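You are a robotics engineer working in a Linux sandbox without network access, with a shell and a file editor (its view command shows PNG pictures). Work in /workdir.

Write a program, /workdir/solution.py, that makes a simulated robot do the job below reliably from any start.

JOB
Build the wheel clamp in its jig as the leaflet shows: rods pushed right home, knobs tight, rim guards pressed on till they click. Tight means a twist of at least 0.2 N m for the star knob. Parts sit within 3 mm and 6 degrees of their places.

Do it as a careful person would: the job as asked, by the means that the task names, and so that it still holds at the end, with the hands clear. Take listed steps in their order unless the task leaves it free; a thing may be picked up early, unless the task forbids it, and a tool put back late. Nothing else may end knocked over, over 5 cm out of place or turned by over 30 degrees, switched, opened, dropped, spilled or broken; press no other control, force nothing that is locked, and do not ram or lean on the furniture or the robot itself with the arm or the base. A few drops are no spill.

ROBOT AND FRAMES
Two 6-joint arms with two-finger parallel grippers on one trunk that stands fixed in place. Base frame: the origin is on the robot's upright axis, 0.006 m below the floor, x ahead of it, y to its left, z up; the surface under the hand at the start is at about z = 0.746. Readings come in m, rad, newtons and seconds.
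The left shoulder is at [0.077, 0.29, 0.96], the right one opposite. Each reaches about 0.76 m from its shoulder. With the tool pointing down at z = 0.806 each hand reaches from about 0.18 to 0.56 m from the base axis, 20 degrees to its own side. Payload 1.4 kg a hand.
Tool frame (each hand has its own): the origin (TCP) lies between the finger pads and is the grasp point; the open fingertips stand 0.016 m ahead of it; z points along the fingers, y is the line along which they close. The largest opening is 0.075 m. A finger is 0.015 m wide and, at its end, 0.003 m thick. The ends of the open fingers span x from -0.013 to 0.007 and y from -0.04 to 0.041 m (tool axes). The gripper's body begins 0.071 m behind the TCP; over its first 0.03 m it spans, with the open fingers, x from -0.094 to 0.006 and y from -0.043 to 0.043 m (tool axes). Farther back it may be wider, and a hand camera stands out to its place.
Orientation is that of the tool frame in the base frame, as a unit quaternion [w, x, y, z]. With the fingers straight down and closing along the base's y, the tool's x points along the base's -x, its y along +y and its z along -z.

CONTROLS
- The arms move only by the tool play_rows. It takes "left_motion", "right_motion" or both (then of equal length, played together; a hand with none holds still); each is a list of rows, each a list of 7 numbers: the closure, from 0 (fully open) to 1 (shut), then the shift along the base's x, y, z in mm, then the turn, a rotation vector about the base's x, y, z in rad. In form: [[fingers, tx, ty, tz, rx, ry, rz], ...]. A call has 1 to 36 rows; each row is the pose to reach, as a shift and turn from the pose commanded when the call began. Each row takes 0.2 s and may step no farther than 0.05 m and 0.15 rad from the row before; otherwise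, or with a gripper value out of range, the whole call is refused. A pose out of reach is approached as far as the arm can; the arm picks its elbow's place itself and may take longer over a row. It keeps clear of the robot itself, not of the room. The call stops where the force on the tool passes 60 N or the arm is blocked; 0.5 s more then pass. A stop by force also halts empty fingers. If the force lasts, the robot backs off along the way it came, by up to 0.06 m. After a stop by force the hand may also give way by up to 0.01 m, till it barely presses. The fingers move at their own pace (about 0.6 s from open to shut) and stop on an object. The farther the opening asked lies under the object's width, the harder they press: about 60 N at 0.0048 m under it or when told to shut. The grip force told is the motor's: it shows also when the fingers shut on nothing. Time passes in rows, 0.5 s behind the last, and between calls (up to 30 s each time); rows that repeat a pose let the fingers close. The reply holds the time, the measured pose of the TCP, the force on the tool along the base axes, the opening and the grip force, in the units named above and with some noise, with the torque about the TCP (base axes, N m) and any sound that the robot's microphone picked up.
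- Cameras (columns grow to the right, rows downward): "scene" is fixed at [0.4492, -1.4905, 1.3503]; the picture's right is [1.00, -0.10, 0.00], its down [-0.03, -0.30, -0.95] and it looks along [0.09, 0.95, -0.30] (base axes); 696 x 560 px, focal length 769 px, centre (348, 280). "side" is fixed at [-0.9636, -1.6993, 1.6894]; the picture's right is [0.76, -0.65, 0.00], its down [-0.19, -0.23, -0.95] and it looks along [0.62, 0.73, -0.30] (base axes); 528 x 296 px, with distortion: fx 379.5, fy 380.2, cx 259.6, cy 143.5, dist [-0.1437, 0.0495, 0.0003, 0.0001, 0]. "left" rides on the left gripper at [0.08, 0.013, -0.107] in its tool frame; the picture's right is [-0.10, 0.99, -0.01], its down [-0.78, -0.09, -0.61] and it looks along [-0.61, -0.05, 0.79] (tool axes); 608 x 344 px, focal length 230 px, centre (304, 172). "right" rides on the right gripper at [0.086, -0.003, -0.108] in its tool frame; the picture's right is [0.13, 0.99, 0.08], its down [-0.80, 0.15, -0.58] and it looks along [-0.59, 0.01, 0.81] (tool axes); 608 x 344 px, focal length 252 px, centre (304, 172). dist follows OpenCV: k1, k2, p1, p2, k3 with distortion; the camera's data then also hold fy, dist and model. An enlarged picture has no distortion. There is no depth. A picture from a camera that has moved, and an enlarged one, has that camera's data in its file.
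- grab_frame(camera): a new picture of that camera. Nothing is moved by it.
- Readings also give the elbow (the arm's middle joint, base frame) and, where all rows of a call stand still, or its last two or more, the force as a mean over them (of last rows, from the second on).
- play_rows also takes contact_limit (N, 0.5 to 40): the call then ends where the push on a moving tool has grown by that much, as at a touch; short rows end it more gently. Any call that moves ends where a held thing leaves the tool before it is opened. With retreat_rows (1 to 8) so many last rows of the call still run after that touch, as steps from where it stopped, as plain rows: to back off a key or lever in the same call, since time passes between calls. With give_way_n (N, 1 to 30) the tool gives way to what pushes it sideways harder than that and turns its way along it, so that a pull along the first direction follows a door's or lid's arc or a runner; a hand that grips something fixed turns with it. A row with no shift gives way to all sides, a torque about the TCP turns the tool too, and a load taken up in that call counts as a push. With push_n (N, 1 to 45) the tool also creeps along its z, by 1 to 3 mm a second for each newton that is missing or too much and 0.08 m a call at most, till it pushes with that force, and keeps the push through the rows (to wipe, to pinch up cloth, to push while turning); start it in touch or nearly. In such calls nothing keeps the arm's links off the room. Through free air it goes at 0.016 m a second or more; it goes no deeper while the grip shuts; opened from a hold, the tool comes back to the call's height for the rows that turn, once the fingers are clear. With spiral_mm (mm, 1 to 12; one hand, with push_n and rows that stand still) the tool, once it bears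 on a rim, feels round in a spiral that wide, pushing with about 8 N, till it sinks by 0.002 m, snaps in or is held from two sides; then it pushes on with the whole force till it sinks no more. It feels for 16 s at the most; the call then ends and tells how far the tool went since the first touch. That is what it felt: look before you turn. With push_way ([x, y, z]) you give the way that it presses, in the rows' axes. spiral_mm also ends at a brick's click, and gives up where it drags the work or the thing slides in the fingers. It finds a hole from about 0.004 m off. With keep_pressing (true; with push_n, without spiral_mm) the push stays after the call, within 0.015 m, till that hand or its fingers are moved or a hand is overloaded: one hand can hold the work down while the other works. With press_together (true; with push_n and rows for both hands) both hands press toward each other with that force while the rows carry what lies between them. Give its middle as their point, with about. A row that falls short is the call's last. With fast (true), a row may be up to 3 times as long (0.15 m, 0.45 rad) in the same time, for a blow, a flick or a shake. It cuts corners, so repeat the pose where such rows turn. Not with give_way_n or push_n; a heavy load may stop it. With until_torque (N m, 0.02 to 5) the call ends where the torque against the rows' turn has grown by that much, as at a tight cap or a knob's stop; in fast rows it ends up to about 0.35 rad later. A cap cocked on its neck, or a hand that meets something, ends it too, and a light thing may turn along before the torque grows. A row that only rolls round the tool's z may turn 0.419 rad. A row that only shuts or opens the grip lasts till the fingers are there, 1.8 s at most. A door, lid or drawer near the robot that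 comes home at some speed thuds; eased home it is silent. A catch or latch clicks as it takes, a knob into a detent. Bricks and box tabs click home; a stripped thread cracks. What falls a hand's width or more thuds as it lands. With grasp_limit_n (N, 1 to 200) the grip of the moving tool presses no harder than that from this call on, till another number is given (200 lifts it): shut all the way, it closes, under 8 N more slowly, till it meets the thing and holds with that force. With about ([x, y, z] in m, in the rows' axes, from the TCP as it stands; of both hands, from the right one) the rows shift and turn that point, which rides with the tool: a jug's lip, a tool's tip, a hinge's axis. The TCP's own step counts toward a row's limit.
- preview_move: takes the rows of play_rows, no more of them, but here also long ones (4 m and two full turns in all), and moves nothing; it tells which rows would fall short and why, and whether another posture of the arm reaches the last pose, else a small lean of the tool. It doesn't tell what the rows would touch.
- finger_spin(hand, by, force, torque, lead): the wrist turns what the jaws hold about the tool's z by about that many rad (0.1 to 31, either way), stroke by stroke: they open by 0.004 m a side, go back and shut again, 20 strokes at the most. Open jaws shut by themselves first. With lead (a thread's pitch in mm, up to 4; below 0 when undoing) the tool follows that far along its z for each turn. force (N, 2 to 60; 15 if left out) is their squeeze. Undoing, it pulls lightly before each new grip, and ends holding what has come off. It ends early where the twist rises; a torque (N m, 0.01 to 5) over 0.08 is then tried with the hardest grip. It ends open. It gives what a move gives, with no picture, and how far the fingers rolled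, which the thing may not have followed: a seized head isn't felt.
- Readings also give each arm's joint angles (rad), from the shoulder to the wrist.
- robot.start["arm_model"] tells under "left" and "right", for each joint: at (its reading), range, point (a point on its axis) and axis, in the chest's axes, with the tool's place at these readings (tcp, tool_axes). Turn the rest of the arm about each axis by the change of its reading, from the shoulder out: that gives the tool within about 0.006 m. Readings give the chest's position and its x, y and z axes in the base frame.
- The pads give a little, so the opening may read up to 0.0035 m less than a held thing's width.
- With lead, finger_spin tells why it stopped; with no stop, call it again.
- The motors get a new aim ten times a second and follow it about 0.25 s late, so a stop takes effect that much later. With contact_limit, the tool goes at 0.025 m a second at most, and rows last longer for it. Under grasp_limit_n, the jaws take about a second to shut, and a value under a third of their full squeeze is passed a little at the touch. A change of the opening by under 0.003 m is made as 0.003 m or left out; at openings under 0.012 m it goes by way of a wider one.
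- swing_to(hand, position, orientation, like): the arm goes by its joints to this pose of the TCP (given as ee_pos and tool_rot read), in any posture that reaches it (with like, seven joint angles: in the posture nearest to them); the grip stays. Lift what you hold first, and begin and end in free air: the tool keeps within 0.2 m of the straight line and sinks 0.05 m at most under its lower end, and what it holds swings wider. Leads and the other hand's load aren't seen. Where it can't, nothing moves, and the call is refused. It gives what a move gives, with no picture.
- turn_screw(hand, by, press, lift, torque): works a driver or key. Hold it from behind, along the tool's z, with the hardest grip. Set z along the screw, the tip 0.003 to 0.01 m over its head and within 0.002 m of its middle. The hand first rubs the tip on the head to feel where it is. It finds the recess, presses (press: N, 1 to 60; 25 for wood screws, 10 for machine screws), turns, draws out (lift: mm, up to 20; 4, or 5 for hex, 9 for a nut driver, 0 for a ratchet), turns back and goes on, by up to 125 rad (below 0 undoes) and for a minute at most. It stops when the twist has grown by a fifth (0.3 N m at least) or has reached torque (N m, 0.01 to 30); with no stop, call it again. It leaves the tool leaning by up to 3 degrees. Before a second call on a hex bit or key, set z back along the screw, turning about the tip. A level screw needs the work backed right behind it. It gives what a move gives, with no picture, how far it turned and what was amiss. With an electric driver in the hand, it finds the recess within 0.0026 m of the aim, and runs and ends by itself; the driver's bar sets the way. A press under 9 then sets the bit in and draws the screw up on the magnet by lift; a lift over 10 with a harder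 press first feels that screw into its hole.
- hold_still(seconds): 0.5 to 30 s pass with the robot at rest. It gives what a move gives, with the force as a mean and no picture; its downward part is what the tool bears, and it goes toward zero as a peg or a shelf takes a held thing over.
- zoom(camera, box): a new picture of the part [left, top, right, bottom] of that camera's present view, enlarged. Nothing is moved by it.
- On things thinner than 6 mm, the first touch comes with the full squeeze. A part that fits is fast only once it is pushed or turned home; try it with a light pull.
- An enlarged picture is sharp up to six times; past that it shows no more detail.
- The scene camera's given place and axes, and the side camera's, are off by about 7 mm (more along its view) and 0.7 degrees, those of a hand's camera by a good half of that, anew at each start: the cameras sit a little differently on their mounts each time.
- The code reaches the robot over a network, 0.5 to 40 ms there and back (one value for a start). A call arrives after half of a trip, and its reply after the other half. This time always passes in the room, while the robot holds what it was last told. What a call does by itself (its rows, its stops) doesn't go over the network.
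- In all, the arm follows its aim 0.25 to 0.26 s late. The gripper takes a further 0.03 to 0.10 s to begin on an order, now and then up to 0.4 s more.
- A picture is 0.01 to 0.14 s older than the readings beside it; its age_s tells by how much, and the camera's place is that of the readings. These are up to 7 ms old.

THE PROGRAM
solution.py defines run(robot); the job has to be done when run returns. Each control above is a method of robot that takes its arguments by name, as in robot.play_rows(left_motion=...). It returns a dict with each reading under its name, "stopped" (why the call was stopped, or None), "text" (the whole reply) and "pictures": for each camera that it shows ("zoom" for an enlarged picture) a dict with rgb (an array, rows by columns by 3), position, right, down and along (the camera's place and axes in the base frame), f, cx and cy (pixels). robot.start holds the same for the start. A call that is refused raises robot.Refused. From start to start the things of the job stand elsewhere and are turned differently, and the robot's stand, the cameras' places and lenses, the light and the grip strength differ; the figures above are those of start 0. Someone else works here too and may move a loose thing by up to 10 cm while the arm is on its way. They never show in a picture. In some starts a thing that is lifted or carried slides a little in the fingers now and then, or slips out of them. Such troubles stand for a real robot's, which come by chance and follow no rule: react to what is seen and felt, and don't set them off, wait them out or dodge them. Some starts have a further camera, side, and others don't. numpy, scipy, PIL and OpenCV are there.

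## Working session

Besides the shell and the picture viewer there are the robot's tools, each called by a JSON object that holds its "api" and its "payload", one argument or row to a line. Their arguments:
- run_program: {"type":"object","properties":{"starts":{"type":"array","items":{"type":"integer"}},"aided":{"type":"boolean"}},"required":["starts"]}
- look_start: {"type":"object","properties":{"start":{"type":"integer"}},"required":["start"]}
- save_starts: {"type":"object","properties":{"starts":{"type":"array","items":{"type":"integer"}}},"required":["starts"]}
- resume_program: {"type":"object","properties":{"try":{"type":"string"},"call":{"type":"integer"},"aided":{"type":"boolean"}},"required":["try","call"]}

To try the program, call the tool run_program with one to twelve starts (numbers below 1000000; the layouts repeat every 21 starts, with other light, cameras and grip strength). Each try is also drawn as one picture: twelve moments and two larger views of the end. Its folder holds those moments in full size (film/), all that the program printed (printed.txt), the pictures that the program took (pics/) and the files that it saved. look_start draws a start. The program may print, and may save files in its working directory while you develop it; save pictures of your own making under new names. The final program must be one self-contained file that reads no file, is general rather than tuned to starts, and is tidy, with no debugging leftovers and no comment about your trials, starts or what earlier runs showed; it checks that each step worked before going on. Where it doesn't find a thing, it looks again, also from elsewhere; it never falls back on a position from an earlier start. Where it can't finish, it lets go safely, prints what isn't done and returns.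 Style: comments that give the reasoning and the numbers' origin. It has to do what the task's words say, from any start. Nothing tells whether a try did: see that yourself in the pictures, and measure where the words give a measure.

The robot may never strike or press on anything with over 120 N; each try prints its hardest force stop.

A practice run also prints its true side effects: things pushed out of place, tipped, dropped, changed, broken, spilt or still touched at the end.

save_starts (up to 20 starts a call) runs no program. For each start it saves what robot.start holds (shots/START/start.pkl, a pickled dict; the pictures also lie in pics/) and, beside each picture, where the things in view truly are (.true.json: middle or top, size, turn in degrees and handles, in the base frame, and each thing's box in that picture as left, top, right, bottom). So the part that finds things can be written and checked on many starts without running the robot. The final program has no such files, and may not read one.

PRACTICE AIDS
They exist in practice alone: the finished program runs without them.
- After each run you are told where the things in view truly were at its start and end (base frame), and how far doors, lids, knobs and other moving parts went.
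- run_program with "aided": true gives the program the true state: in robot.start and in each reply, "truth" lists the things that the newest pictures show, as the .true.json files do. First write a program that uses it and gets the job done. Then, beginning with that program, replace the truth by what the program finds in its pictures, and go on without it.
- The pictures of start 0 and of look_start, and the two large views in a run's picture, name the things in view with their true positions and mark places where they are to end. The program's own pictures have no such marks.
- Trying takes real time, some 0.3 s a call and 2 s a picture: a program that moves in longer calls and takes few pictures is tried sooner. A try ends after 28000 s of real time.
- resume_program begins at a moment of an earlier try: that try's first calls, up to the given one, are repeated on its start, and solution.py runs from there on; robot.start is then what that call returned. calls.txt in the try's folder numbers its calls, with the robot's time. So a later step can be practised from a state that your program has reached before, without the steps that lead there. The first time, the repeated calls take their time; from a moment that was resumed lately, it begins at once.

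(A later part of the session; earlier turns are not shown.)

{"api": "resume_program", "payload": {
  "try": "024_start0",
  "call": 494,
  "aided": true
}}

```text
start 0: the program ran to its end; ended at 1342 s after 244 calls; force stops 0; side effects: none; picture: runs/025_start0/film.png
truly, at the start (base frame, m): end bracket middle [0.624, 0.329, 0.761], turned 100.0 degrees; head carriage middle [0.361, 0.375, 0.767], turned -129.0 degrees; sliding bracket middle [0.468, 0.47, 0.767], turned 1.0 degrees; guide rod middle [0.321, 0.015, 0.752], turned -178.0 degrees; guide rod middle [0.424, 0.062, 0.752], turned -175.0 degrees; clamp claw middle [0.492, -0.306, 0.776], turned -147.0 degrees; clamp claw middle [0.569, -0.329, 0.776], turned 156.0 degrees; clamp claw middle [0.707, -0.271, 0.776], turned 81.0 degrees; clamp claw middle [0.638, -0.112, 0.776], turned 62.0 degrees; star knob middle [0.568, -0.154, 0.76], turned -154.0 degrees; star knob middle [0.721, -0.175, 0.76], turned -150.0 degrees; rim guard middle [0.479, -0.156, 0.755], turned 150.0 degrees; rim guard middle [0.325, -0.253, 0.755], turned -50.0 degrees; rim guard middle [0.422, -0.455, 0.755], turned 158.0 degrees; rim guard middle [0.407, -0.4, 0.762], turned 31.0 degrees
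truly, at the end (base frame, m): end bracket middle [0.534, 0.201, 0.792], turned -86.0 degrees; head carriage middle [0.542, 0.079, 0.799], turned -86.0 degrees; sliding bracket middle [0.55, -0.041, 0.799], turned -86.0 degrees; guide rod middle [0.506, 0.056, 0.791], turned 4.0 degrees; guide rod middle [0.581, 0.061, 0.791], turned 4.0 degrees; clamp claw middle [0.492, -0.306, 0.776], turned -147.0 degrees; clamp claw middle [0.569, -0.329, 0.776], turned 156.0 degrees; clamp claw middle [0.707, -0.271, 0.776], turned 81.0 degrees; clamp claw middle [0.638, -0.112, 0.776], turned 62.0 degrees; star knob middle [0.542, 0.079, 0.828], turned 174.0 degrees; star knob middle [0.721, -0.175, 0.76], turned -150.0 degrees; rim guard middle [0.479, -0.156, 0.755], turned 150.0 degrees; rim guard middle [0.325, -0.253, 0.755], turned -50.0 degrees; rim guard middle [0.422, -0.455, 0.755], turned 158.0 degrees; rim guard middle [0.407, -0.4, 0.762], turned 31.0 degrees; leaflet middle [0.869, 0.093, 0.878], turned -88.0 degrees
```

```bash
cd /workdir; tools/pr 025 0 100 220 | grep -v host
```

```text
[47 812s]    h 7.61 [-181.59  142.46   28.4    -2.75   10.46   -2.82] [-3.   2.6 -0.5] [ 0.03 -0.02 -0.02] -0.09 47.5 [] [0.542, 0.079, 0.828] 174.0 0
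[50 821s]    h 0.00 [-181.84  143.48   27.99    6.93   -8.49   -2.42] [-3.4 -0.5 -1. ] [ 0.05 -0.03  0.  ] 0.59 0.0 [] [0.542, 0.079, 0.828] 174.0 0
[53 828s]    h 7.24 [-181.95  142.26   29.06   -2.9    10.37   -2.94] [-2.2  2.7  0.1] [-0.02  0.    0.  ] -0.20 47.7 [] [0.542, 0.079, 0.828] 174.0 0
[56 837s]    h 0.00 [-181.51  142.73   28.5     7.13   -8.43   -2.26] [ 2.6 -0.5  0.6] [0.   0.01 0.01] -0.28 0.0 [] [0.542, 0.079, 0.828] 174.0 0
[59 844s]    h 7.48 [-181.4   141.39   28.71   -2.73   10.45   -2.74] [-1.8  1.8  0.2] [-0.01  0.01 -0.05] -0.14 48.4 [] [0.542, 0.079, 0.828] 174.0 0
[62 854s]    h 0.00 [-182.57  142.71   29.3     7.11   -8.54   -2.51] [-2.7 -0.2 -1.1] [-0.05  0.    0.03] 0.46 0.0 [] [0.542, 0.079, 0.828] 174.0 0
[65 861s]    h 7.49 [-181.75  141.63   29.36   -2.78   10.41   -2.63] [-2.4  1.7  0.1] [-0.02  0.02 -0.04] -0.03 48.2 [] [0.542, 0.079, 0.828] 174.0 0
[68 870s]    h 0.00 [-182.65  142.95   28.38    7.09   -8.36   -2.34] [-2.3 -1.  -0.1] [ 0.01 -0.02  0.03] 0.55 0.9 [] [0.542, 0.079, 0.828] 174.0 0
[71 877s]    h 7.44 [-181.6   142.37   29.     -2.9    10.29   -2.92] [-1.8  1.6  0.2] [-0.02 -0.01 -0.01] -0.06 48.4 [] [0.542, 0.079, 0.828] 174.0 0
[74 886s]    h 0.00 [-182.77  142.68   28.97    7.04   -8.6    -2.29] [-1.6 -0.6 -0.8] [-0.01  0.    0.  ] 0.35 0.0 [] [0.542, 0.079, 0.828] 174.0 0
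[77 893s]    h 7.47 [-181.77  141.67   28.65   -2.74   10.54   -2.75] [-1.5  2.4  0.4] [-0.04 -0.02  0.03] -0.21 48.0 [] [0.542, 0.079, 0.828] 174.0 0
[80 903s]    h 0.00 [-182.33  142.78   28.91    7.05   -8.56   -2.55] [-2.8 -0.3  0. ] [0.02 0.02 0.03] 0.50 0.0 [] [0.542, 0.079, 0.828] 174.0 0
[83 910s]    h 7.54 [-181.41  141.59   28.86   -2.86   10.33   -2.62] [0.2 0.1 0.2] [-0.02  0.02 -0.02] -0.07 48.2 [] [0.542, 0.079, 0.828] 174.0 0
[86 919s]    h 0.00 [-182.08  142.25   28.92    7.1    -8.61   -2.45] [-2.8 -0.7 -0.8] [0.01 0.01 0.03] 0.57 0.0 [] [0.542, 0.079, 0.828] 174.0 0
[89 926s]    h 3.93 [-181.79  142.33   29.42   -2.96   10.6    -2.73] [-2.7  0.9  0.8] [-0.02 -0.01 -0.01] 0.19 48.2 [] [0.542, 0.079, 0.828] 174.0 0
[92 935s]    h 0.00 [-181.52  142.69   29.01    7.     -8.65   -2.47] [-1.9 -1.4 -1.3] [0.01 0.01 0.02] 0.55 0.0 [] [0.542, 0.079, 0.828] 174.0 0
[95 942s]    h 7.52 [-181.54  142.3    28.41   -2.85   10.26   -2.76] [-2.   1.6 -0.5] [ 0.01 -0.04  0.02] -0.00 48.4 [] [0.542, 0.079, 0.828] 174.0 0
[98 951s]    h 0.00 [-182.91  142.44   29.59    7.08   -8.61   -2.46] [-3.1 -1.5  0. ] [-0.03 -0.01 -0.02] 0.71 0.0 [] [0.542, 0.079, 0.828] 174.0 0
[101 957s]    h 7.41 [-181.32  141.59   28.67   -2.81   10.39   -2.89] [-2.2  1.9 -0.4] [-0.07  0.   -0.04] -0.09 48.2 [] [0.542, 0.079, 0.828] 174.0 0
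[104 967s]    h 0.00 [-181.91  143.19   28.51    7.03   -8.62   -2.18] [-2.1 -1.   0. ] [ 0.   -0.03  0.03] 0.52 0.9 [] [0.542, 0.079, 0.828] 174.0 0
[107 973s]    h 6.61 [-181.79  141.93   29.23   -3.     10.34   -2.97] [-2.1  1.9 -0.3] [-0.02 -0.01 -0.01] -0.08 47.7 [] [0.542, 0.079, 0.828] 174.0 0
[110 982s]    h 0.00 [-182.13  142.37   29.41    7.06   -8.52   -2.25] [-3.6  0.  -1.1] [ 0.03 -0.01  0.05] 0.58 0.0 [] [0.542, 0.079, 0.828] 174.0 0
[113 989s]    h 7.61 [-181.71  142.05   28.86   -2.75   10.27   -2.83] [-0.9  1.7 -0.3] [-0.04 -0.01 -0.01] -0.20 48.2 [] [0.542, 0.079, 0.828] 174.0 0
[116 998s]    h 0.00 [-182.16  142.77   29.1     7.15   -8.58   -2.15] [-1.7 -0.4 -0.7] [ 0.   -0.01  0.05] 0.37 0.9 [] [0.542, 0.079, 0.828] 174.0 0
[119 1005s]    h 7.61 [-182.32  142.9    29.2    -2.77   10.42   -2.91] [-1.6  1.2 -0.4] [-0.02 -0.01  0.01] 0.01 48.0 [] [0.542, 0.079, 0.828] 174.0 0
[122 1014s]    h 0.00 [-181.8   142.28   29.43    7.2    -8.51   -2.24] [-2.2  0.3  0.1] [ 0.   -0.01 -0.01] 0.26 0.0 [] [0.542, 0.079, 0.828] 174.0 0
[125 1021s]    h 7.41 [-181.25  142.89   29.89   -2.88   10.57   -2.86] [-2.9  1.6 -0.4] [-0.02 -0.05 -0.04] 0.06 48.4 [] [0.542, 0.079, 0.828] 174.0 0
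[128 1031s]    h 0.00 [-182.45  143.24   28.96    7.19   -8.48   -2.21] [-1.9 -1.2  0.1] [0.04 0.01 0.  ] 0.50 0.0 [] [0.542, 0.079, 0.828] 174.0 0
[131 1037s]    h 7.25 [-182.1   142.47   28.97   -2.91   10.28   -2.92] [-1.4  0.8 -0.2] [-0.02  0.    0.  ] 0.04 48.2 [] [0.542, 0.079, 0.828] 174.0 0
[134 1046s]    h 0.00 [-182.59  142.05   28.65    7.03   -8.49   -2.41] [-2.9 -0.3 -0.7] [-0.03 -0.02 -0.01] 0.47 0.9 [] [0.542, 0.079, 0.828] 174.0 0
[137 1053s]    h 7.50 [-181.58  141.66   28.67   -2.77   10.42   -2.74] [-1.9  2.7 -0.3] [-0.03  0.04 -0.02] -0.26 47.5 [] [0.542, 0.079, 0.828] 174.0 0
[140 1062s]    h 0.00 [-181.46  142.07   29.86    7.06   -8.6    -2.38] [-3.1 -0.5 -1.1] [-0.04 -0.03  0.02] 0.57 0.0 [] [0.542, 0.079, 0.828] 174.0 0
[143 1069s]    h 7.51 [-181.97  142.15   29.7    -2.82   10.37   -2.85] [-1.7  1.6  0.6] [-0.01  0.01  0.  ] -0.07 48.2 [] [0.542, 0.079, 0.828] 174.0 0
[146 1078s]    h 0.00 [-182.3   142.65   29.42    7.07   -8.43   -2.49] [2.4 0.3 0. ] [-0.01  0.02  0.05] -0.36 0.4 [] [0.542, 0.079, 0.828] 174.0 0
[149 1085s]    h 7.33 [-181.96  142.21   29.56   -2.89   10.44   -3.03] [-1.8  1.1 -0.2] [-0.01 -0.01 -0.02] 0.02 47.7 [] [0.542, 0.079, 0.828] 174.0 0
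[152 1094s]    h 0.00 [-182.43  143.87   29.26    7.07   -8.41   -2.25] [-2.2 -1.1 -0.7] [ 0.   -0.04 -0.01] 0.52 0.2 [] [0.542, 0.079, 0.828] 174.0 0
[155 1101s]    h 7.88 [-180.72  141.71   29.65   -2.76   10.31   -2.91] [-1.7  2.  -0.5] [-0.02 -0.01  0.  ] -0.14 48.4 [] [0.542, 0.079, 0.828] 174.0 0
[158 1110s]    h 0.00 [-183.14  142.4    29.52    7.14   -8.57   -2.47] [-2.7 -0.2 -0.6] [-0.02  0.02  0.03] 0.46 0.0 [] [0.542, 0.079, 0.828] 174.0 0
[161 1117s]    h 7.34 [-181.85  142.01   29.34   -2.84   10.25   -3.06] [-2.5  2.5  0. ] [-0.01  0.03 -0.03] -0.15 48.4 [] [0.542, 0.079, 0.828] 174.0 0
[164 1126s]    h 0.00 [-181.59  143.64   29.39    7.05   -8.42   -2.24] [-1.6 -0.2 -0.1] [ 0.02 -0.04  0.03] 0.30 0.0 [] [0.542, 0.079, 0.828] 174.0 0
[167 1133s]    h 7.60 [-181.47  142.22   29.97   -2.81   10.52   -2.81] [-0.9  1.2  1.5] [-0.02  0.04 -0.06] -0.16 48.0 [] [0.542, 0.079, 0.828] 174.0 0
[170 1142s]    h 0.00 [-182.01  143.4    29.78    7.05   -8.46   -2.31] [-3.8 -0.5  0.1] [ 0.05 -0.02  0.03] 0.68 0.0 [] [0.542, 0.079, 0.828] 174.0 0
[173 1149s]    h 4.17 [-182.42  142.59   29.92   -2.98   10.32   -2.94] [-2.7  0.3 -0.7] [-0.03  0.    0.  ] 0.31 47.5 [] [0.542, 0.079, 0.828] 174.0 0
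[176 1158s]    h 0.00 [-182.05  142.77   29.86    7.17   -8.63   -2.25] [-0.8  0.  -0.4] [-0.03 -0.02  0.01] 0.13 0.0 [] [0.542, 0.079, 0.828] 174.0 0
[179 1165s]    h 7.26 [-181.68  142.24   29.94   -2.85   10.25   -3.04] [-3.4  1.7 -0.2] [-0.03 -0.03 -0.03] 0.12 47.5 [] [0.542, 0.079, 0.828] 174.0 0
[182 1174s]    h 0.00 [-182.33  142.96   29.77    6.94   -8.38   -2.52] [-1.3 -0.8 -0.1] [ 0.04 -0.05  0.04] 0.38 0.0 [] [0.542, 0.079, 0.828] 174.0 0
[185 1181s]    h 7.50 [-181.67  141.51   28.94   -2.71   10.29   -2.74] [ 0.3  1.6 -1.1] [-0.02  0.01 -0.01] -0.35 47.5 [] [0.542, 0.079, 0.828] 174.0 0
[188 1191s]    h 0.00 [-182.13  142.64   29.74    6.94   -8.54   -2.48] [-1.9 -0.5 -0.2] [0.05 0.   0.04] 0.41 0.0 [] [0.542, 0.079, 0.828] 174.0 0
[191 1197s]    h 7.71 [-182.27  141.73   29.79   -2.75   10.46   -2.83] [-1.9  2.1 -0.1] [-0.03  0.01  0.  ] -0.13 48.2 [] [0.542, 0.079, 0.828] 174.0 0
[194 1206s]    h 0.00 [-182.07  142.77   29.6     7.02   -8.51   -2.31] [-2.3 -0.9 -0.6] [ 0.01 -0.02  0.  ] 0.50 0.0 [] [0.542, 0.079, 0.828] 174.0 0
[197 1213s]    h 7.28 [-181.22  142.29   30.63   -2.9    10.18   -2.92] [-2.1  2.7 -0.5] [-0.01 -0.01 -0.05] -0.26 48.0 [] [0.542, 0.079, 0.828] 174.0 0
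[200 1222s]    h 0.00 [-182.5   142.7    30.15    7.07   -8.58   -2.54] [-2.6 -1.1 -0.3] [0.04 0.01 0.01] 0.59 0.0 [] [0.542, 0.079, 0.828] 174.0 0
[203 1229s]    h 7.34 [-181.74  142.37   30.04   -2.92   10.31   -2.92] [-2.5  1.4  0.1] [0.   0.   0.01] 0.09 48.2 [] [0.542, 0.079, 0.828] 174.0 0
[206 1238s]    h 0.00 [-182.37  142.23   29.88    6.93   -8.59   -2.47] [-4.4 -0.8 -0.6] [ 0.05 -0.02  0.01] 0.80 0.0 [] [0.542, 0.079, 0.828] 174.0 0
[209 1245s]    h 7.48 [-182.26  142.64   30.3    -2.98   10.19   -2.65] [-1.1  1.8  0.2] [ 0.02 -0.04 -0.03] -0.21 48.4 [] [0.542, 0.079, 0.828] 174.0 0
[212 1254s]    h 0.00 [-181.47  142.53   29.9     7.17   -8.24   -2.22] [-1.7  0.3 -0.3] [ 0.03 -0.03 -0.01] 0.19 0.0 [] [0.542, 0.079, 0.828] 174.0 0
[215 1261s]    h 3.95 [-181.22  142.24   30.09   -2.9    10.57   -2.81] [-1.9  0.8  0.1] [-0.01 -0.06 -0.03] 0.08 48.0 [] [0.542, 0.079, 0.828] 174.0 0
[218 1270s]    h 0.00 [-182.34  143.5    29.86    7.03   -8.5    -2.33] [-3.5 -1.9  0.5] [-0.01 -0.02  0.02] 0.88 0.0 [] [0.542, 0.079, 0.828] 174.0 0
[221 1277s]    h 7.46 [-181.77  141.11   29.58   -2.83   10.42   -2.7 ] [-2.7  1.8 -0.2] [-0.05  0.02  0.  ] 0.03 47.5 [] [0.542, 0.079, 0.828] 174.0 0
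[224 1287s]    h 0.00 [-181.28  142.74   29.78    7.19   -8.52   -2.33] [-2.4 -0.2 -0.3] [ 0.02 -0.04  0.03] 0.42 0.0 [] [0.542, 0.079, 0.828] 174.0 0
[227 1294s]    h 7.63 [-181.65  142.15   30.47   -2.81   10.24   -2.8 ] [-0.7  0.7 -0.1] [0.04 0.01 0.02] -0.01 47.7 [] [0.542, 0.079, 0.828] 174.0 0
[230 1303s]    h 0.00 [-182.56  142.55   29.56    7.18   -8.16   -2.52] [-1.8 -0.3 -0.8] [0.   0.03 0.02] 0.34 0.0 [] [0.542, 0.079, 0.828] 174.0 0
[233 1310s]    h 7.46 [-181.89  142.2    30.18   -2.73   10.21   -2.74] [-1.9  0.6 -0.1] [ 0.   -0.01 -0.01] 0.14 48.0 [] [0.542, 0.079, 0.828] 174.0 0
[236 1319s]    h 0.00 [-182.64  142.3    29.7     7.1    -8.44   -2.51] [-2.1 -0.5 -0.8] [0.02 0.01 0.  ] 0.40 0.2 [] [0.542, 0.079, 0.828] 174.0 0
[239 1326s]    h 7.36 [-181.65  141.88   30.66   -2.91   10.55   -2.66] [0.1 0.5 0. ] [-0.05 -0.04 -0.06] -0.17 48.2 [] [0.542, 0.079, 0.828] 174.0 0
[242 1335s]    h 0.00 [-182.39  142.25   29.8     7.07   -8.54   -2.47] [-3.3  0.3 -0.7] [-0.03 -0.01 -0.03] 0.40 0.0 [] [0.542, 0.079, 0.828] 174.0 0
[244 1342s] CKPT down
[244 1342s] end; cpu 5
```

```bash
cd /workdir && ls && ls runs | tail -8 && tail -8 runs/024_start0/calls.txt | cut -c1-200 && tools/pr 025 0 | head -30 | cut -c1-220; wc -l src/*
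```

```text
exp
pics
runs
shots
solution.py
src
start0
tools
v
020_start0
020_start1
020_start18
021_start0
022_start0
023_start0
024_start0
025_start0
487 683.7 s play_rows
488 685.5 s play_rows
489 685.5 s zoom
490 687.2 s play_rows
491 689.4 s play_rows
492 689.4 s zoom
493 690.5 s play_rows
494 690.6 s zoom
[128 1031s]    h 0.00 [-182.45  143.24   28.96    7.19   -8.48   -2.21] [-1.9 -1.2  0.1] [0.04 0.01 0.  ] 0.50 0.0 [] [0.542, 0.079, 0.828] 174.0 0
[131 1037s]   host 0.72 186 [-0.06  1.65  0.79 -0.24  0.07  0.19]
[131 1037s]    h 7.25 [-182.1   142.47   28.97   -2.91   10.28   -2.92] [-1.4  0.8 -0.2] [-0.02  0.    0.  ] 0.04 48.2 [] [0.542, 0.079, 0.828] 174.0 0
[134 1046s]    h 0.00 [-182.59  142.05   28.65    7.03   -8.49   -2.41] [-2.9 -0.3 -0.7] [-0.03 -0.02 -0.01] 0.47 0.9 [] [0.542, 0.079, 0.828] 174.0 0
[137 1053s]   host 0.75 171 [-0.02 -0.03  0.48 -0.19 -0.1   0.05]
[137 1053s]    h 7.50 [-181.58  141.66   28.67   -2.77   10.42   -2.74] [-1.9  2.7 -0.3] [-0.03  0.04 -0.02] -0.26 47.5 [] [0.542, 0.079, 0.828] 174.0 0
[140 1062s]    h 0.00 [-181.46  142.07   29.86    7.06   -8.6    -2.38] [-3.1 -0.5 -1.1] [-0.04 -0.03  0.02] 0.57 0.0 [] [0.542, 0.079, 0.828] 174.0 0
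[143 1069s]   host 0.77 172 [-0.03  0.01  0.34 -0.2  -0.11  0.04]
[143 1069s]    h 7.51 [-181.97  142.15   29.7    -2.82   10.37   -2.85] [-1.7  1.6  0.6] [-0.01  0.01  0.  ] -0.07 48.2 [] [0.542, 0.079, 0.828] 174.0 0
[146 1078s]    h 0.00 [-182.3   142.65   29.42    7.07   -8.43   -2.49] [2.4 0.3 0. ] [-0.01  0.02  0.05] -0.36 0.4 [] [0.542, 0.079, 0.828] 174.0 0
[149 1085s]   host 0.73 182 [-0.07  0.69  0.76 -0.23  0.    0.09]
[149 1085s]    h 7.33 [-181.96  142.21   29.56   -2.89   10.44   -3.03] [-1.8  1.1 -0.2] [-0.01 -0.01 -0.02] 0.02 47.7 [] [0.542, 0.079, 0.828] 174.0 0
[152 1094s]    h 0.00 [-182.43  143.87   29.26    7.07   -8.41   -2.25] [-2.2 -1.1 -0.7] [ 0.   -0.04 -0.01] 0.52 0.2 [] [0.542, 0.079, 0.828] 174.0 0
[155 1101s]   host 0.75 200 [-1.89 -0.29  0.74  0.17 -0.2   0.01]
[155 1101s]    h 7.88 [-180.72  141.71   29.65   -2.76   10.31   -2.91] [-1.7  2.  -0.5] [-0.02 -0.01  0.  ] -0.14 48.4 [] [0.542, 0.079, 0.828] 174.0 0
[158 1110s]    h 0.00 [-183.14  142.4    29.52    7.14   -8.57   -2.47] [-2.7 -0.2 -0.6] [-0.02  0.02  0.03] 0.46 0.0 [] [0.542, 0.079, 0.828] 174.0 0
[161 1117s]   host 0.73 179 [-0.23  0.33  0.56 -0.24  0.01  0.05]
[161 1117s]    h 7.34 [-181.85  142.01   29.34   -2.84   10.25   -3.06] [-2.5  2.5  0. ] [-0.01  0.03 -0.03] -0.15 48.4 [] [0.542, 0.079, 0.828] 174.0 0
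[164 1126s]    h 0.00 [-181.59  143.64   29.39    7.05   -8.42   -2.24] [-1.6 -0.2 -0.1] [ 0.02 -0.04  0.03] 0.30 0.0 [] [0.542, 0.079, 0.828] 174.0 0
[167 1133s]   host 0.74 202 [-1.98 -0.41  0.62  0.13 -0.21  0.03]
[167 1133s]    h 7.60 [-181.47  142.22   29.97   -2.81   10.52   -2.81] [-0.9  1.2  1.5] [-0.02  0.04 -0.06] -0.16 48.0 [] [0.542, 0.079, 0.828] 174.0 0
[170 1142s]    h 0.00 [-182.01  143.4    29.78    7.05   -8.46   -2.31] [-3.8 -0.5  0.1] [ 0.05 -0.02  0.03] 0.68 0.0 [] [0.542, 0.079, 0.828] 174.0 0
[173 1149s]   host 0.73 181 [-0.11  0.89  0.64 -0.2  -0.02  0.13]
[173 1149s]    h 4.17 [-182.42  142.59   29.92   -2.98   10.32   -2.94] [-2.7  0.3 -0.7] [-0.03  0.    0.  ] 0.31 47.5 [] [0.542, 0.079, 0.828] 174.0 0
[176 1158s]    h 0.00 [-182.05  142.77   29.86    7.17   -8.63   -2.25] [-0.8  0.  -0.4] [-0.03 -0.02  0.01] 0.13 0.0 [] [0.542, 0.079, 0.828] 174.0 0
[179 1165s]   host 0.75 180 [-0.22  1.13  0.77 -0.25  0.02  0.16]
[179 1165s]    h 7.26 [-181.68  142.24   29.94   -2.85   10.25   -3.04] [-3.4  1.7 -0.2] [-0.03 -0.03 -0.03] 0.12 47.5 [] [0.542, 0.079, 0.828] 174.0 0
[182 1174s]    h 0.00 [-182.33  142.96   29.77    6.94   -8.38   -2.52] [-1.3 -0.8 -0.1] [ 0.04 -0.05  0.04] 0.38 0.0 [] [0.542, 0.079, 0.828] 174.0 0
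[185 1181s]   host 0.74 170 [-0.08 -0.11  0.58 -0.22 -0.13  0.04]
[185 1181s]    h 7.50 [-181.67  141.51   28.94   -2.71   10.29   -2.74] [ 0.3  1.6 -1.1] [-0.02  0.01 -0.01] -0.35 47.5 [] [0.542, 0.079, 0.828] 174.0 0
   222 src/10_geom.py
   166 src/20_shapes.py
   135 src/25_kinds.py
   282 src/30_fit.py
   247 src/40_arm.py
   139 src/50_bench.py
   182 src/60_calibrate.py
   162 src/65_search.py
    62 src/68_locate.py
    99 src/70_survey.py
   213 src/80_plan.py
   161 src/85_handle.py
   144 src/90_build.py
  2214 total
```

```bash
cd /workdir && cat src/40_arm.py && cat exp/hook.py && cat exp/e13.py
```

```text
# ---------------------------------------------------------------------------------------------
# The arms. Link lengths and joint ranges are those of robot.start["arm_model"], put into a
# closed form: a turn about the upright, three pitch joints, a sideways joint and a roll.
# ---------------------------------------------------------------------------------------------

ARM_BASE = {'left': (60, 300, 960), 'right': (60, -300, 960)}
SHOULDER, UPPER_ARM, FOREARM, WRIST_LINK, ELBOW_BEND = 20, 264, 252.2, 73.8, 0.2398
TOOL = at(44, 0, 166.6)  # the tool frame, seen from the middle of the wrist
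# The elbow is kept a little short of straight, where it could flip over.
JOINT_LOW = np.array([-1.9, -1.536, ELBOW_BEND + 0.15, -1.536, -1.536, -2.059])
JOINT_HIGH = np.array([1.9, 2.059, 3.054, 1.536, 1.536, 2.059])
WIDEST_GAP = 75
STIFFNESS = np.array([335, 335, 335, 12, 12, 12])  # N m per rad of lag, by the force readings

# How an arm differs from its readings: joint offsets, sag of each joint per N m of its load, a
# twist of its whole working space and a twist of the camera on its bracket. These are the usual
# values and their spreads; the actual ones are measured at each start.
OFFSETS, SAG, SPACE_TWIST, CAMERA_TWIST = (slice(6 * k, 6 * k + 6) for k in range(4))
USUAL_ERRORS = np.r_[np.zeros(6), np.array([0, 0.03, 0.025, 0.35, 0.4, 0]) * DEG, np.zeros(12)]
ERROR_SPREAD = np.r_[np.array([0.7, 0.7, 0.7, 4, 4, 4, 0.01, 0.02, 0.02, 0.2, 0.4, 0.01]) * DEG,
                     15, 15, 15, np.full(3, 0.6 * DEG), 5, 5, 5, np.full(3, 0.4 * DEG)]
SPACE_MIDDLE = np.array([400, 0, -100])
# The twist of the space moves no joint by more than this, so it fades as the elbow straightens.
MOST_TWIST = 0.14


class Trouble(Exception):
    """A step did not work out."""


def links(q):
    """The frames of the six joints and of the tool, seen from the arm's base."""
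    q = np.moveaxis(np.asarray(q, float), -1, 0)
    steps = (spin(2, q[0]), at(x=SHOULDER) @ spin(1, q[1]),
             at(z=UPPER_ARM) @ spin(1, q[2] - ELBOW_BEND), at(z=FOREARM) @ spin(1, q[3] + ELBOW_BEND),
             at(z=WRIST_LINK) @ spin(0, q[4]), spin(2, q[5]), TOOL)
    return list(itertools.accumulate(steps, np.matmul))


def joints_for(T):
    """Joint angles for tool poses seen from the arm's base; too far gives a straight elbow."""
    wrist = T @ inv(TOOL)
    turn = np.arctan2(wrist[..., 1, 3], wrist[..., 0, 3])
    M = spin(2, -turn) @ wrist
    pitch = np.arctan2(M[..., 0, 2], M[..., 2, 2]) % (2 * math.pi)
    out = M[..., 0, 3] - SHOULDER - WRIST_LINK * np.sin(pitch)
    up = M[..., 2, 3] - WRIST_LINK * np.cos(pitch)
    bend = np.arccos(np.clip((out ** 2 + up ** 2 - UPPER_ARM ** 2 - FOREARM ** 2)
                             / (2 * UPPER_ARM * FOREARM), -1, 1))
    lift = np.arctan2(out, up) - np.arctan2(FOREARM * np.sin(bend), UPPER_ARM + FOREARM * np.cos(bend))
    return np.stack([turn, lift, bend + ELBOW_BEND, pitch - lift - bend - ELBOW_BEND,
                     -np.arcsin(np.clip(M[..., 1, 2], -1, 1)),
                     np.arctan2(M[..., 1, 0], M[..., 1, 1])], -1)


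def joint_twists(frames):
    """The tool's twist for a unit turn of each joint, one joint to a row."""
    points = np.stack([frame[..., :3, 3] for frame in frames], -2)
    axes = np.stack([frame[..., :3, k] for frame, k in zip(frames, (2, 1, 1, 1, 0, 2))], -2)
    return np.concatenate([np.cross(axes, points[..., 6:, :] - points[..., :6, :]), axes], -1)


def joint_errors(q, errors, most_twist=MOST_TWIST):
    """By how much the joints truly stand off their readings q."""
    frames = links(q)
    points, jacobian = np.stack([frame[..., :3, 3] for frame in frames], -2), joint_twists(frames)
    # Rough weights (kN) of the links behind each joint, taken at their middles.
    weights = 9.8e-3 * np.array([[0], [1.4], [1.0], [0.5], [0.4], [0.7]])
    middles = (points[..., :6, :] + points[..., 1:, :]) / 2
    middles[..., 4:, :] = points[..., 4:6, :] + frames[6][..., None, :3, 2] * [[20], [80]]
    behind = np.triu(np.ones((6, 6)))
    moments = behind @ (weights * middles) - behind @ weights * points[..., :6, :]
    loads = (np.cross(moments, -EZ) * jacobian[..., 3:]).sum(-1)
    twist = errors[SPACE_TWIST] + np.zeros_like(loads)
    twist[..., :3] += np.cross(twist[..., 3:], points[..., 6, :] - SPACE_MIDDLE)
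    twisted = np.linalg.solve(jacobian.swapaxes(-1, -2) + 1e-6 * np.eye(6), twist[..., None])[..., 0]
    twisted /= np.maximum(np.abs(twisted).max(-1, keepdims=True) / most_twist, 1)
    return errors[OFFSETS] + errors[SAG] * loads + twisted


def camera_pose(picture):
    axes = np.array([picture['right'], picture['down'], picture['along']]).T
    return pose(nearest_rotation(axes), 1000 * np.array(picture['position']))


def eased(count):
    """Fractions of a way for about `count` rows at full pace, with a soft start and end."""
    if count <= 1:
        return np.ones(1)
    paces = np.r_[0.35, 0.7, np.ones(math.ceil(max(count - 2, 0))), 0.65, 0.3]
    return np.cumsum(paces) / paces.sum()


class Arm:
    """One arm with its gripper and camera. `reading` and `aim` (the commanded pose) are in the
    robot's own terms; all other poses are true ones, with the arm's errors taken out."""

    def __init__(self, robot, side):
        self.robot, self.side = robot, side
        self.base = at(*ARM_BASE[side])
        self.errors = USUAL_ERRORS.copy()
        self.sounds = []
        self.load, self.hold = None, None  # the thing in the fingers, and its pose in the tool frame
        self.take(robot.start)
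        self.aim, self.opening = self.reading, self.gap
        self.wide = robot.start['pictures'][side]
        self.told_mount = inv(self.reading) @ camera_pose(self.wide)

    def take(self, reply):
        w, x, y, z = reply[self.side + '_tool_rot']
        self.reading = pose(Rotation.from_quat([x, y, z, w]).as_matrix(),
                            1000 * np.array(reply[self.side + '_ee_pos']))
        self.gap = 1000 * reply[self.side + '_finger_gap']
        self.force = np.array(reply[self.side + '_force'], float)
        self.torque = np.array(reply[self.side + '_ft_torque'], float)
        self.stopped = reply.get('stopped')
        self.sounds += [word for word in ('click', 'thud', 'crack') if word in reply.get('text', '')]
        if self.load:
            self.load.T = self.tool @ self.hold

    @property
    def mount(self):
        return inv(nudged(np.eye(4), self.errors[CAMERA_TWIST])) @ self.told_mount

    @property
    def q(self):
        return joints_for(inv(self.base) @ self.reading)

    @property
    def tool(self):
        return self.true_pose(self.reading)

    def true_pose(self, reading, most_twist=MOST_TWIST):
        q = joints_for(inv(self.base) @ reading)
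        return self.base @ links(q + joint_errors(q, self.errors, most_twist))[6]

    def joints(self, T, rounds=3):
        """The joint readings at which the tool truly stands at T, and how far (rad) the nearest
        joint then is from its limit: below zero, T is out of reach."""
        true = joints_for(inv(self.base) @ T)
        q = true - self.errors[OFFSETS]
        for _ in range(rounds):
            q = true - joint_errors(q, self.errors)
        slack = np.minimum(q - JOINT_LOW, JOINT_HIGH - q).min(-1)
        return q, np.minimum(slack, 3 * (true[..., 2] - ELBOW_BEND - 0.05))

    def skeleton(self, q):
        """Points from the elbow to the fingers; no part of the arm is over 65 mm from them."""
        frames = [self.base @ frame for frame in links(q)]
        elbow, bend, wrist = (frame[..., :3, 3] for frame in frames[2:5])
        hand = [frames[6][..., :3, :] @ (x, 0, z, 1) for x, z in ((-50, -90), (70, -115), (-20, -35))]
        return np.stack([*np.linspace(elbow, bend, 5), wrist, *hand], -2)

    def hulls(self):
        """Solids round the whole hand, which the other camera cannot see past."""
        wrist = Hull([circle(50, z, 8) - 44 * EX for z in (-220, -90)])
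        camera = Hull(apply(self.mount, [rectangle(16, 16, z) for z in (-28, 2)]))
        return [hull.moved(self.tool, 2) for hull in finger_hulls(self.gap) + [wrist, camera]]

    def play(self, aims, **options):
        """Play one row for each aim. Calls are kept short, so no turn in them nears 180 degrees."""
        closure = float(np.clip(1 - self.opening / WIDEST_GAP, 0, 1))
        for first in range(0, len(aims), 30):
            part = aims[first:first + 30]
            rows = [[closure, *twist_to(self.aim, aim).tolist()] for aim in part]
            self.take(self.robot.play_rows(**{self.side + '_motion': rows}, **options))
            self.aim = self.reading if self.stopped else part[-1]
            if self.stopped:
                raise Trouble(f'the {self.side} arm was stopped: {self.stopped}')

    def follow(self, path, pace=1.0):
        """Move through closely spaced joint readings, at `pace` times 28 mm or 0.1 rad a row."""
        aims = self.base @ links(path)[6]
        steps = [twist_to(a, b) for a, b in zip(aims, aims[1:])]
        rows = np.cumsum([0] + [max(norm(s[:3]) / 28, norm(s[3:]) / 0.1, joint / 0.1, 1e-6) / pace
                                for s, joint in zip(steps, np.abs(np.diff(path, axis=0)).max(1))])
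        path = np.column_stack([np.interp(eased(rows[-1]) * rows[-1], rows, q) for q in path.T])
        self.play(self.base @ links(path)[6])

    def shift(self, twist, pace=12.0, about=None, **options):
        """Move the aim by a shift (3 numbers) or a twist (6), at `pace` mm a row."""
        twist = np.r_[twist, np.zeros(6 - len(twist))]
        count = max(norm(twist[:3]), 150 * norm(twist[3:])) / pace
        pivot = self.aim[:3, 3] + (0 if about is None else about - self.tool[:3, 3])
        self.play([shifted(turned(self.aim, t * twist[3:], pivot), t * twist[:3]) for t in eased(count)], **options)

    def reading_for(self, T):
        q, slack = self.joints(T)
        if np.min(slack) < -0.04:
            raise Trouble(f'out of the {self.side} arm\'s reach')
        return self.base @ links(q)[6]

    def go(self, T, pace=12.0):
        """Aim straight at T. The soft joints then rest a few mm short of it."""
        self.shift(twist_to(self.aim, self.reading_for(T)), pace)

    def settle(self, T, within=1.0, rise=1.5, tries=3, point=(0, 0, 0), square=1.2 * DEG):
        """Correct the aim till the tool is at T, and with it a point that rides on it: `within` mm
        sideways and `rise` mm in height. Each move errs anew by some 0.5 mm, so later ones count less."""
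        wanted = self.reading_for(T) @ at(*point)
        for attempt in range(tries):
            miss = twist_to(self.reading @ at(*point), wanted)
            if norm(miss[3:]) < square:
                if norm(miss[:2]) < within and abs(miss[2]) < rise:
                    return
                miss[3:] /= 3
            self.shift(miss * (0.95 if attempt == 0 or norm(miss[:3]) > 3 else 0.65), about=apply(self.tool, point))

    def push(self, T, force, torque=(0, 0, 0), rows=4):
        """Aim so that the tool, if it is held at T, presses with this force and torque. Just
        aiming deeper would not do: the wrist is so soft that it only pushes along the fingers."""
        q = self.joints(T)[0]
        q += joint_twists(links(q)) @ np.r_[np.divide(force, 1000), torque] / STIFFNESS
        first = joints_for(inv(self.base) @ self.aim)
        rows = max(rows, math.ceil(np.abs(q - first).sum() / 0.1))
        self.play(self.base @ links(np.linspace(first, q, rows + 1)[1:])[6])

    def set_gap(self, gap, squeeze=200):
        """Open or shut the fingers; they press with at most `squeeze` N."""
        self.opening = min(gap, WIDEST_GAP)
        self.play([self.aim], grasp_limit_n=squeeze)

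    def view(self, picture=None, tool=None):
        """The view that a picture gives, or without one the view to expect from a tool pose."""
        lens = picture or self.wide
        if picture:
            self.reading = camera_pose(picture) @ inv(self.told_mount)
        blockers = [hull.moved(inv(self.mount), 1.2) for hull in finger_hulls(self.gap)]
        view = View(np.asarray(lens['rgb']), lens['f'], lens['cx'], lens['cy'],
                    (self.tool if tool is None else tool) @ self.mount, blockers)
        view.arm, view.reading = self, self.reading
        return view

    def look(self, points=None, margin=8.0):
        """Take a picture, enlarged so that it just holds the points with `margin` mm round them."""
        if points is None:
            return self.view(self.robot.grab_frame(camera=self.side)['pictures'][self.side])
        wide = self.view()
        pixels = np.clip(wide.project(points) + 0.5, 0, wide.size)
        border = margin * wide.f / max(apply(inv(wide.T), points)[:, 2].mean(), 50)
        low, high = pixels.min(0) - border, pixels.max(0) + border
        size = wide.size * np.clip(((high - low) / wide.size).max(), 1 / 6, 1)
        corner = np.clip((low + high - size) / 2, 0, wide.size - size)
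        reply = self.robot.zoom(camera=self.side, box=[*corner.tolist(), *(corner + size).tolist()])
        return self.view(reply['pictures']['zoom'])
# ---- dev hooks ----
import pickle, time, traceback, base64, zlib
np.set_printoptions(suppress=True,precision=2,linewidth=200)
LOG=[]; PLAY=[]; CKPT={}
class Rec:
    def __init__(s,robot): s.r=robot; s.start=robot.start; s.Refused=robot.Refused; s.n=0; s.clock=0; s.last=robot.start; s.truth=robot.start.get('truth')
    def __getattr__(s,k):
        def f(**kw):
            r=getattr(s.r,k)(**kw); s.n+=1; s.clock=r.get('clock',s.clock); s.last=r
            if r.get('truth') and r.get('pictures'): s.truth=r['truth']
            extra=[l for l in r['text'].split('\n') if l and not l.startswith(('left','right','clock','chest'))]
            if extra and not r.get('pictures'): print('   #%d'%s.n,k,extra)
            return r
        return f
def P(*a): print('[%d %.0fs]'%(ROBOT.n,ROBOT.clock),*a)
def tw(t): return np.r_[t[:3],t[3:]/DEG]
_look=Arm.look
def look(self,*a,**k):
    v=_look(self,*a,**k); v.n=ROBOT.n
    LOG.append(dict(n=v.n,side=self.side,f=v.f,c=v.centre+.5,T=v.T,reading=v.reading,gap=self.gap,mount=self.mount,truth=ROBOT.last.get('truth'),fits=[])); v.log=LOG[-1]
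    return v
Arm.look=look
def dev_run(body):
    def run(robot):
        global ROBOT
        ROBOT=Rec(robot); t=time.process_time()
        try: body(ROBOT)
        except Exception: print(traceback.format_exc())
        P('end; cpu %.0f'%(time.process_time()-t))
        pickle.dump(LOG,open('log.pkl','wb')); pickle.dump(PLAY,open('play.pkl','wb')); pickle.dump(CKPT,open('ckpt.pkl','wb')); print('\n'*3000)
    return run
_play=Arm.play
def play(self,aims,**k):
    try: _play(self,aims,**k)
    finally: PLAY.append(dict(n=ROBOT.n,side=self.side,aim=self.aim,reading=self.reading,force=self.force,torque=self.torque,gap=self.gap))
Arm.play=play
def state_of(b):
    return dict(done=[k for k,s in enumerate(b.seats) if s.done],table=b.table,scale=b.scale,border=b.border,unseen=b.unseen,things=[(t.name,t.T,t.seat and b.seats.index(t.seat)) for t in b.things],
        arms=[dict(errors=a.errors,told_mount=a.told_mount,aim=a.aim,opening=a.opening,hold=a.hold,load=a.load and b.things.index(a.load)) for a in b.arms],
        wide=[dict(f=a.wide['f'],cx=a.wide['cx'],cy=a.wide['cy'],shape=np.shape(a.wide['rgb'])) for a in b.arms])
def ckpt(b,tag): CKPT[ROBOT.n]=pickle.loads(pickle.dumps(state_of(b))); P('CKPT',tag)
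def restore(robot):
    states=pickle.loads(zlib.decompress(base64.b64decode(BLOB)))
    c=min(states,key=lambda c:norm(np.subtract(c.get('key',0),robot.start['left_ee_pos']+robot.start['right_ee_pos'])))
    if 'key' not in c: robot.start['pictures']={s:dict(w,rgb=np.zeros(w['shape'],np.uint8),right=EX,down=EY,along=EZ,position=EX) for s,w in zip(('right','left'),c['wide'])}
    b=Bench(robot); b.table,b.scale,b.border,b.unseen=c['table'],c['scale'],c['border'],c['unseen']; b.kinds=make_kinds(b.scale)
    b.things=[Thing(b.kinds[n],T) for n,T,_ in c['things']]; b.jig=b.things[0]; b.seats=make_seats(b)
    for t,(_,_,k) in zip(b.things,c['things']):
        if k is not None: t.seat=b.seats[k]; t.seat.thing=t; t.seat.done=k in c.get('done',[k])
    for a,d in zip(b.arms,c['arms']):
        a.__dict__.update(d)
        if a.load is not None: a.load=b.things[a.load]
    return b
def true_of(th,truth=None):
    c=[t for t in truth or ROBOT.truth or [] if t['name']==th.name]
    return min(c,key=lambda t:norm(th.middle-1000*np.array(t['centre']))) if c else None
def terr(th):
    t=true_of(th); return (th.middle-1000*np.array(t['centre'])).round(1) if t else None
@dev_run
def run(robot):
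    b=restore(robot); seat=b.seats[5]; knob=seat.thing
    arm,tools=best_stroke(b,seat); P(arm.side,len(tools),angle(tools[0,:3,2],-EZ)/DEG)
    def tell(fit=True):
        v=arm.look(knob.corners,15); t=true_of(knob); h=0
        if fit:
            M=see_host(b,seat,v); T0=M@seat.T@at(z=height)
            f=max((refine(knob.shape,T0@spin(2,a*DEG),[v],spread((.3,.3,2),np.array([.3,.3,10])*DEG),b.hulls(knob),2) for a in range(0,60,12)),key=lambda f:f.score); h=(inv(M)@f.T)[2,3]-seat.T[2,3]; v.log['fits'].append((knob.name,f.T))
        P('   h %.2f'%h, tw(twist_to(arm.aim, arm.reading)), arm.force, arm.torque, '%.2f'%(arm.torque+np.cross(arm.tool[:3,3]-seat.T[:3,3],arm.force)/1000)[2],'%.1f' % arm.gap, arm.sounds, t['centre'], t['yaw'], t['tilt']); return h
    height=7; b.arms[0].shift(15*EZ); b.travel(arm,shifted(tools[0],20*EZ)); arm.go(shifted(tools[0],height*EZ))
    for k in range(40):
        height=tell()
        if height<0.7: break
        q=arm.joints(shifted(tools,height*EZ))[0]
        arm.set_gap(0,15); arm.follow(q,1.4); tell(False); arm.set_gap(KNOB_GAP); arm.follow(q[::-1],1.4)
    ckpt(b,'down')
```

```bash
cd /workdir && cat tools/pr; grep -v '^$' runs/025_start0/printed.txt | head -14 | cut -c1-400; head -3 runs/025_start0/calls.txt; sed -n 490,502p runs/025_start0/calls.txt
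```

```text
#!/bin/bash
# pr RUN START [tail]
grep -v '^$' /workdir/runs/*$1_start$2/printed.txt | cut -c1-${4:-230} | tail -n ${3:-60}
[0 0s] [(16, 'r'), (20, 'r'), (20, 'r'), (22, 'r'), (22, 'r'), (1, 'l'), (27, 'l'), (30, 'l'), (31, 'l'), (31, 'l'), (31, 'l'), (30, 'l'), (30, 'l')]
[0 0s] left 32 40.000000000000014
[5 698s]   host 0.76 172 [-0.07  0.67  0.29 -0.22 -0.09  0.13]
[5 698s]    h 7.43 [-181.83  142.54   28.54   -2.82   10.77   -2.54] [-1.2  0.   1.2] [-0.03  0.07 -0.02] 0.14 49.3 [] [0.542, 0.079, 0.828] 174.0 0
[8 708s]    h 0.00 [-182.08  142.56   28.88    6.93   -8.46   -2.52] [-0.2 -0.2 -0.2] [-0.02 -0.01 -0.02] 0.05 0.0 [] [0.542, 0.079, 0.828] 174.0 0
[11 714s]   host 0.75 200 [-1.89 -0.5   0.57  0.19 -0.2   0.  ]
[11 714s]    h 7.81 [-182.34  141.47   28.79   -2.8    10.45   -2.91] [-1.2  2.3 -0.3] [-0.03 -0.01  0.01] -0.26 48.0 [] [0.542, 0.079, 0.828] 174.0 0
[14 724s]    h 0.00 [-181.97  142.16   28.18    6.9    -8.53   -2.68] [0.4 0.8 0.1] [ 0.   -0.01 -0.02] -0.22 0.4 [] [0.542, 0.079, 0.828] 174.0 0
[17 730s]   host 0.71 185 [-0.33  1.3   0.76 -0.25  0.11  0.16]
[17 730s]    h 7.26 [-181.29  142.03   28.81   -2.92   10.31   -2.94] [-2.   1.5  0.8] [-0.01  0.   -0.02] -0.02 48.0 [] [0.542, 0.079, 0.828] 174.0 0
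[20 740s]    h 0.00 [-182.05  141.96   28.49    7.05   -8.48   -2.39] [-2.7 -0.9 -0.8] [-0.02 -0.02  0.02] 0.58 0.0 [] [0.542, 0.079, 0.828] 174.0 0
[23 747s]   host 0.72 181 [-0.11  0.83  0.32 -0.19 -0.04  0.13]
[23 747s]    h 7.34 [-181.83  142.07   28.44   -2.71   10.41   -2.96] [-2.6  1.7 -1. ] [ 0.01  0.02 -0.03] 0.01 48.0 [] [0.542, 0.079, 0.828] 174.0 0
[26 756s]    h 0.00 [-181.38  142.87   28.02    7.09   -8.49   -2.36] [-3.3  0.1 -0.8] [-0.02  0.    0.04] 0.51 0.0 [] [0.542, 0.079, 0.828] 174.0 0
1 2.6 s play_rows
2 6.0 s play_rows
3 6.0 s zoom
490 687.2 s play_rows
491 689.4 s play_rows
492 689.4 s zoom
493 690.5 s play_rows
494 690.6 s zoom
495 692.0 s play_rows
496 696.2 s play_rows
497 696.9 s play_rows
498 698.3 s play_rows
499 698.3 s zoom
500 701.9 s play_rows
501 707.8 s play_rows
502 707.9 s zoom
```

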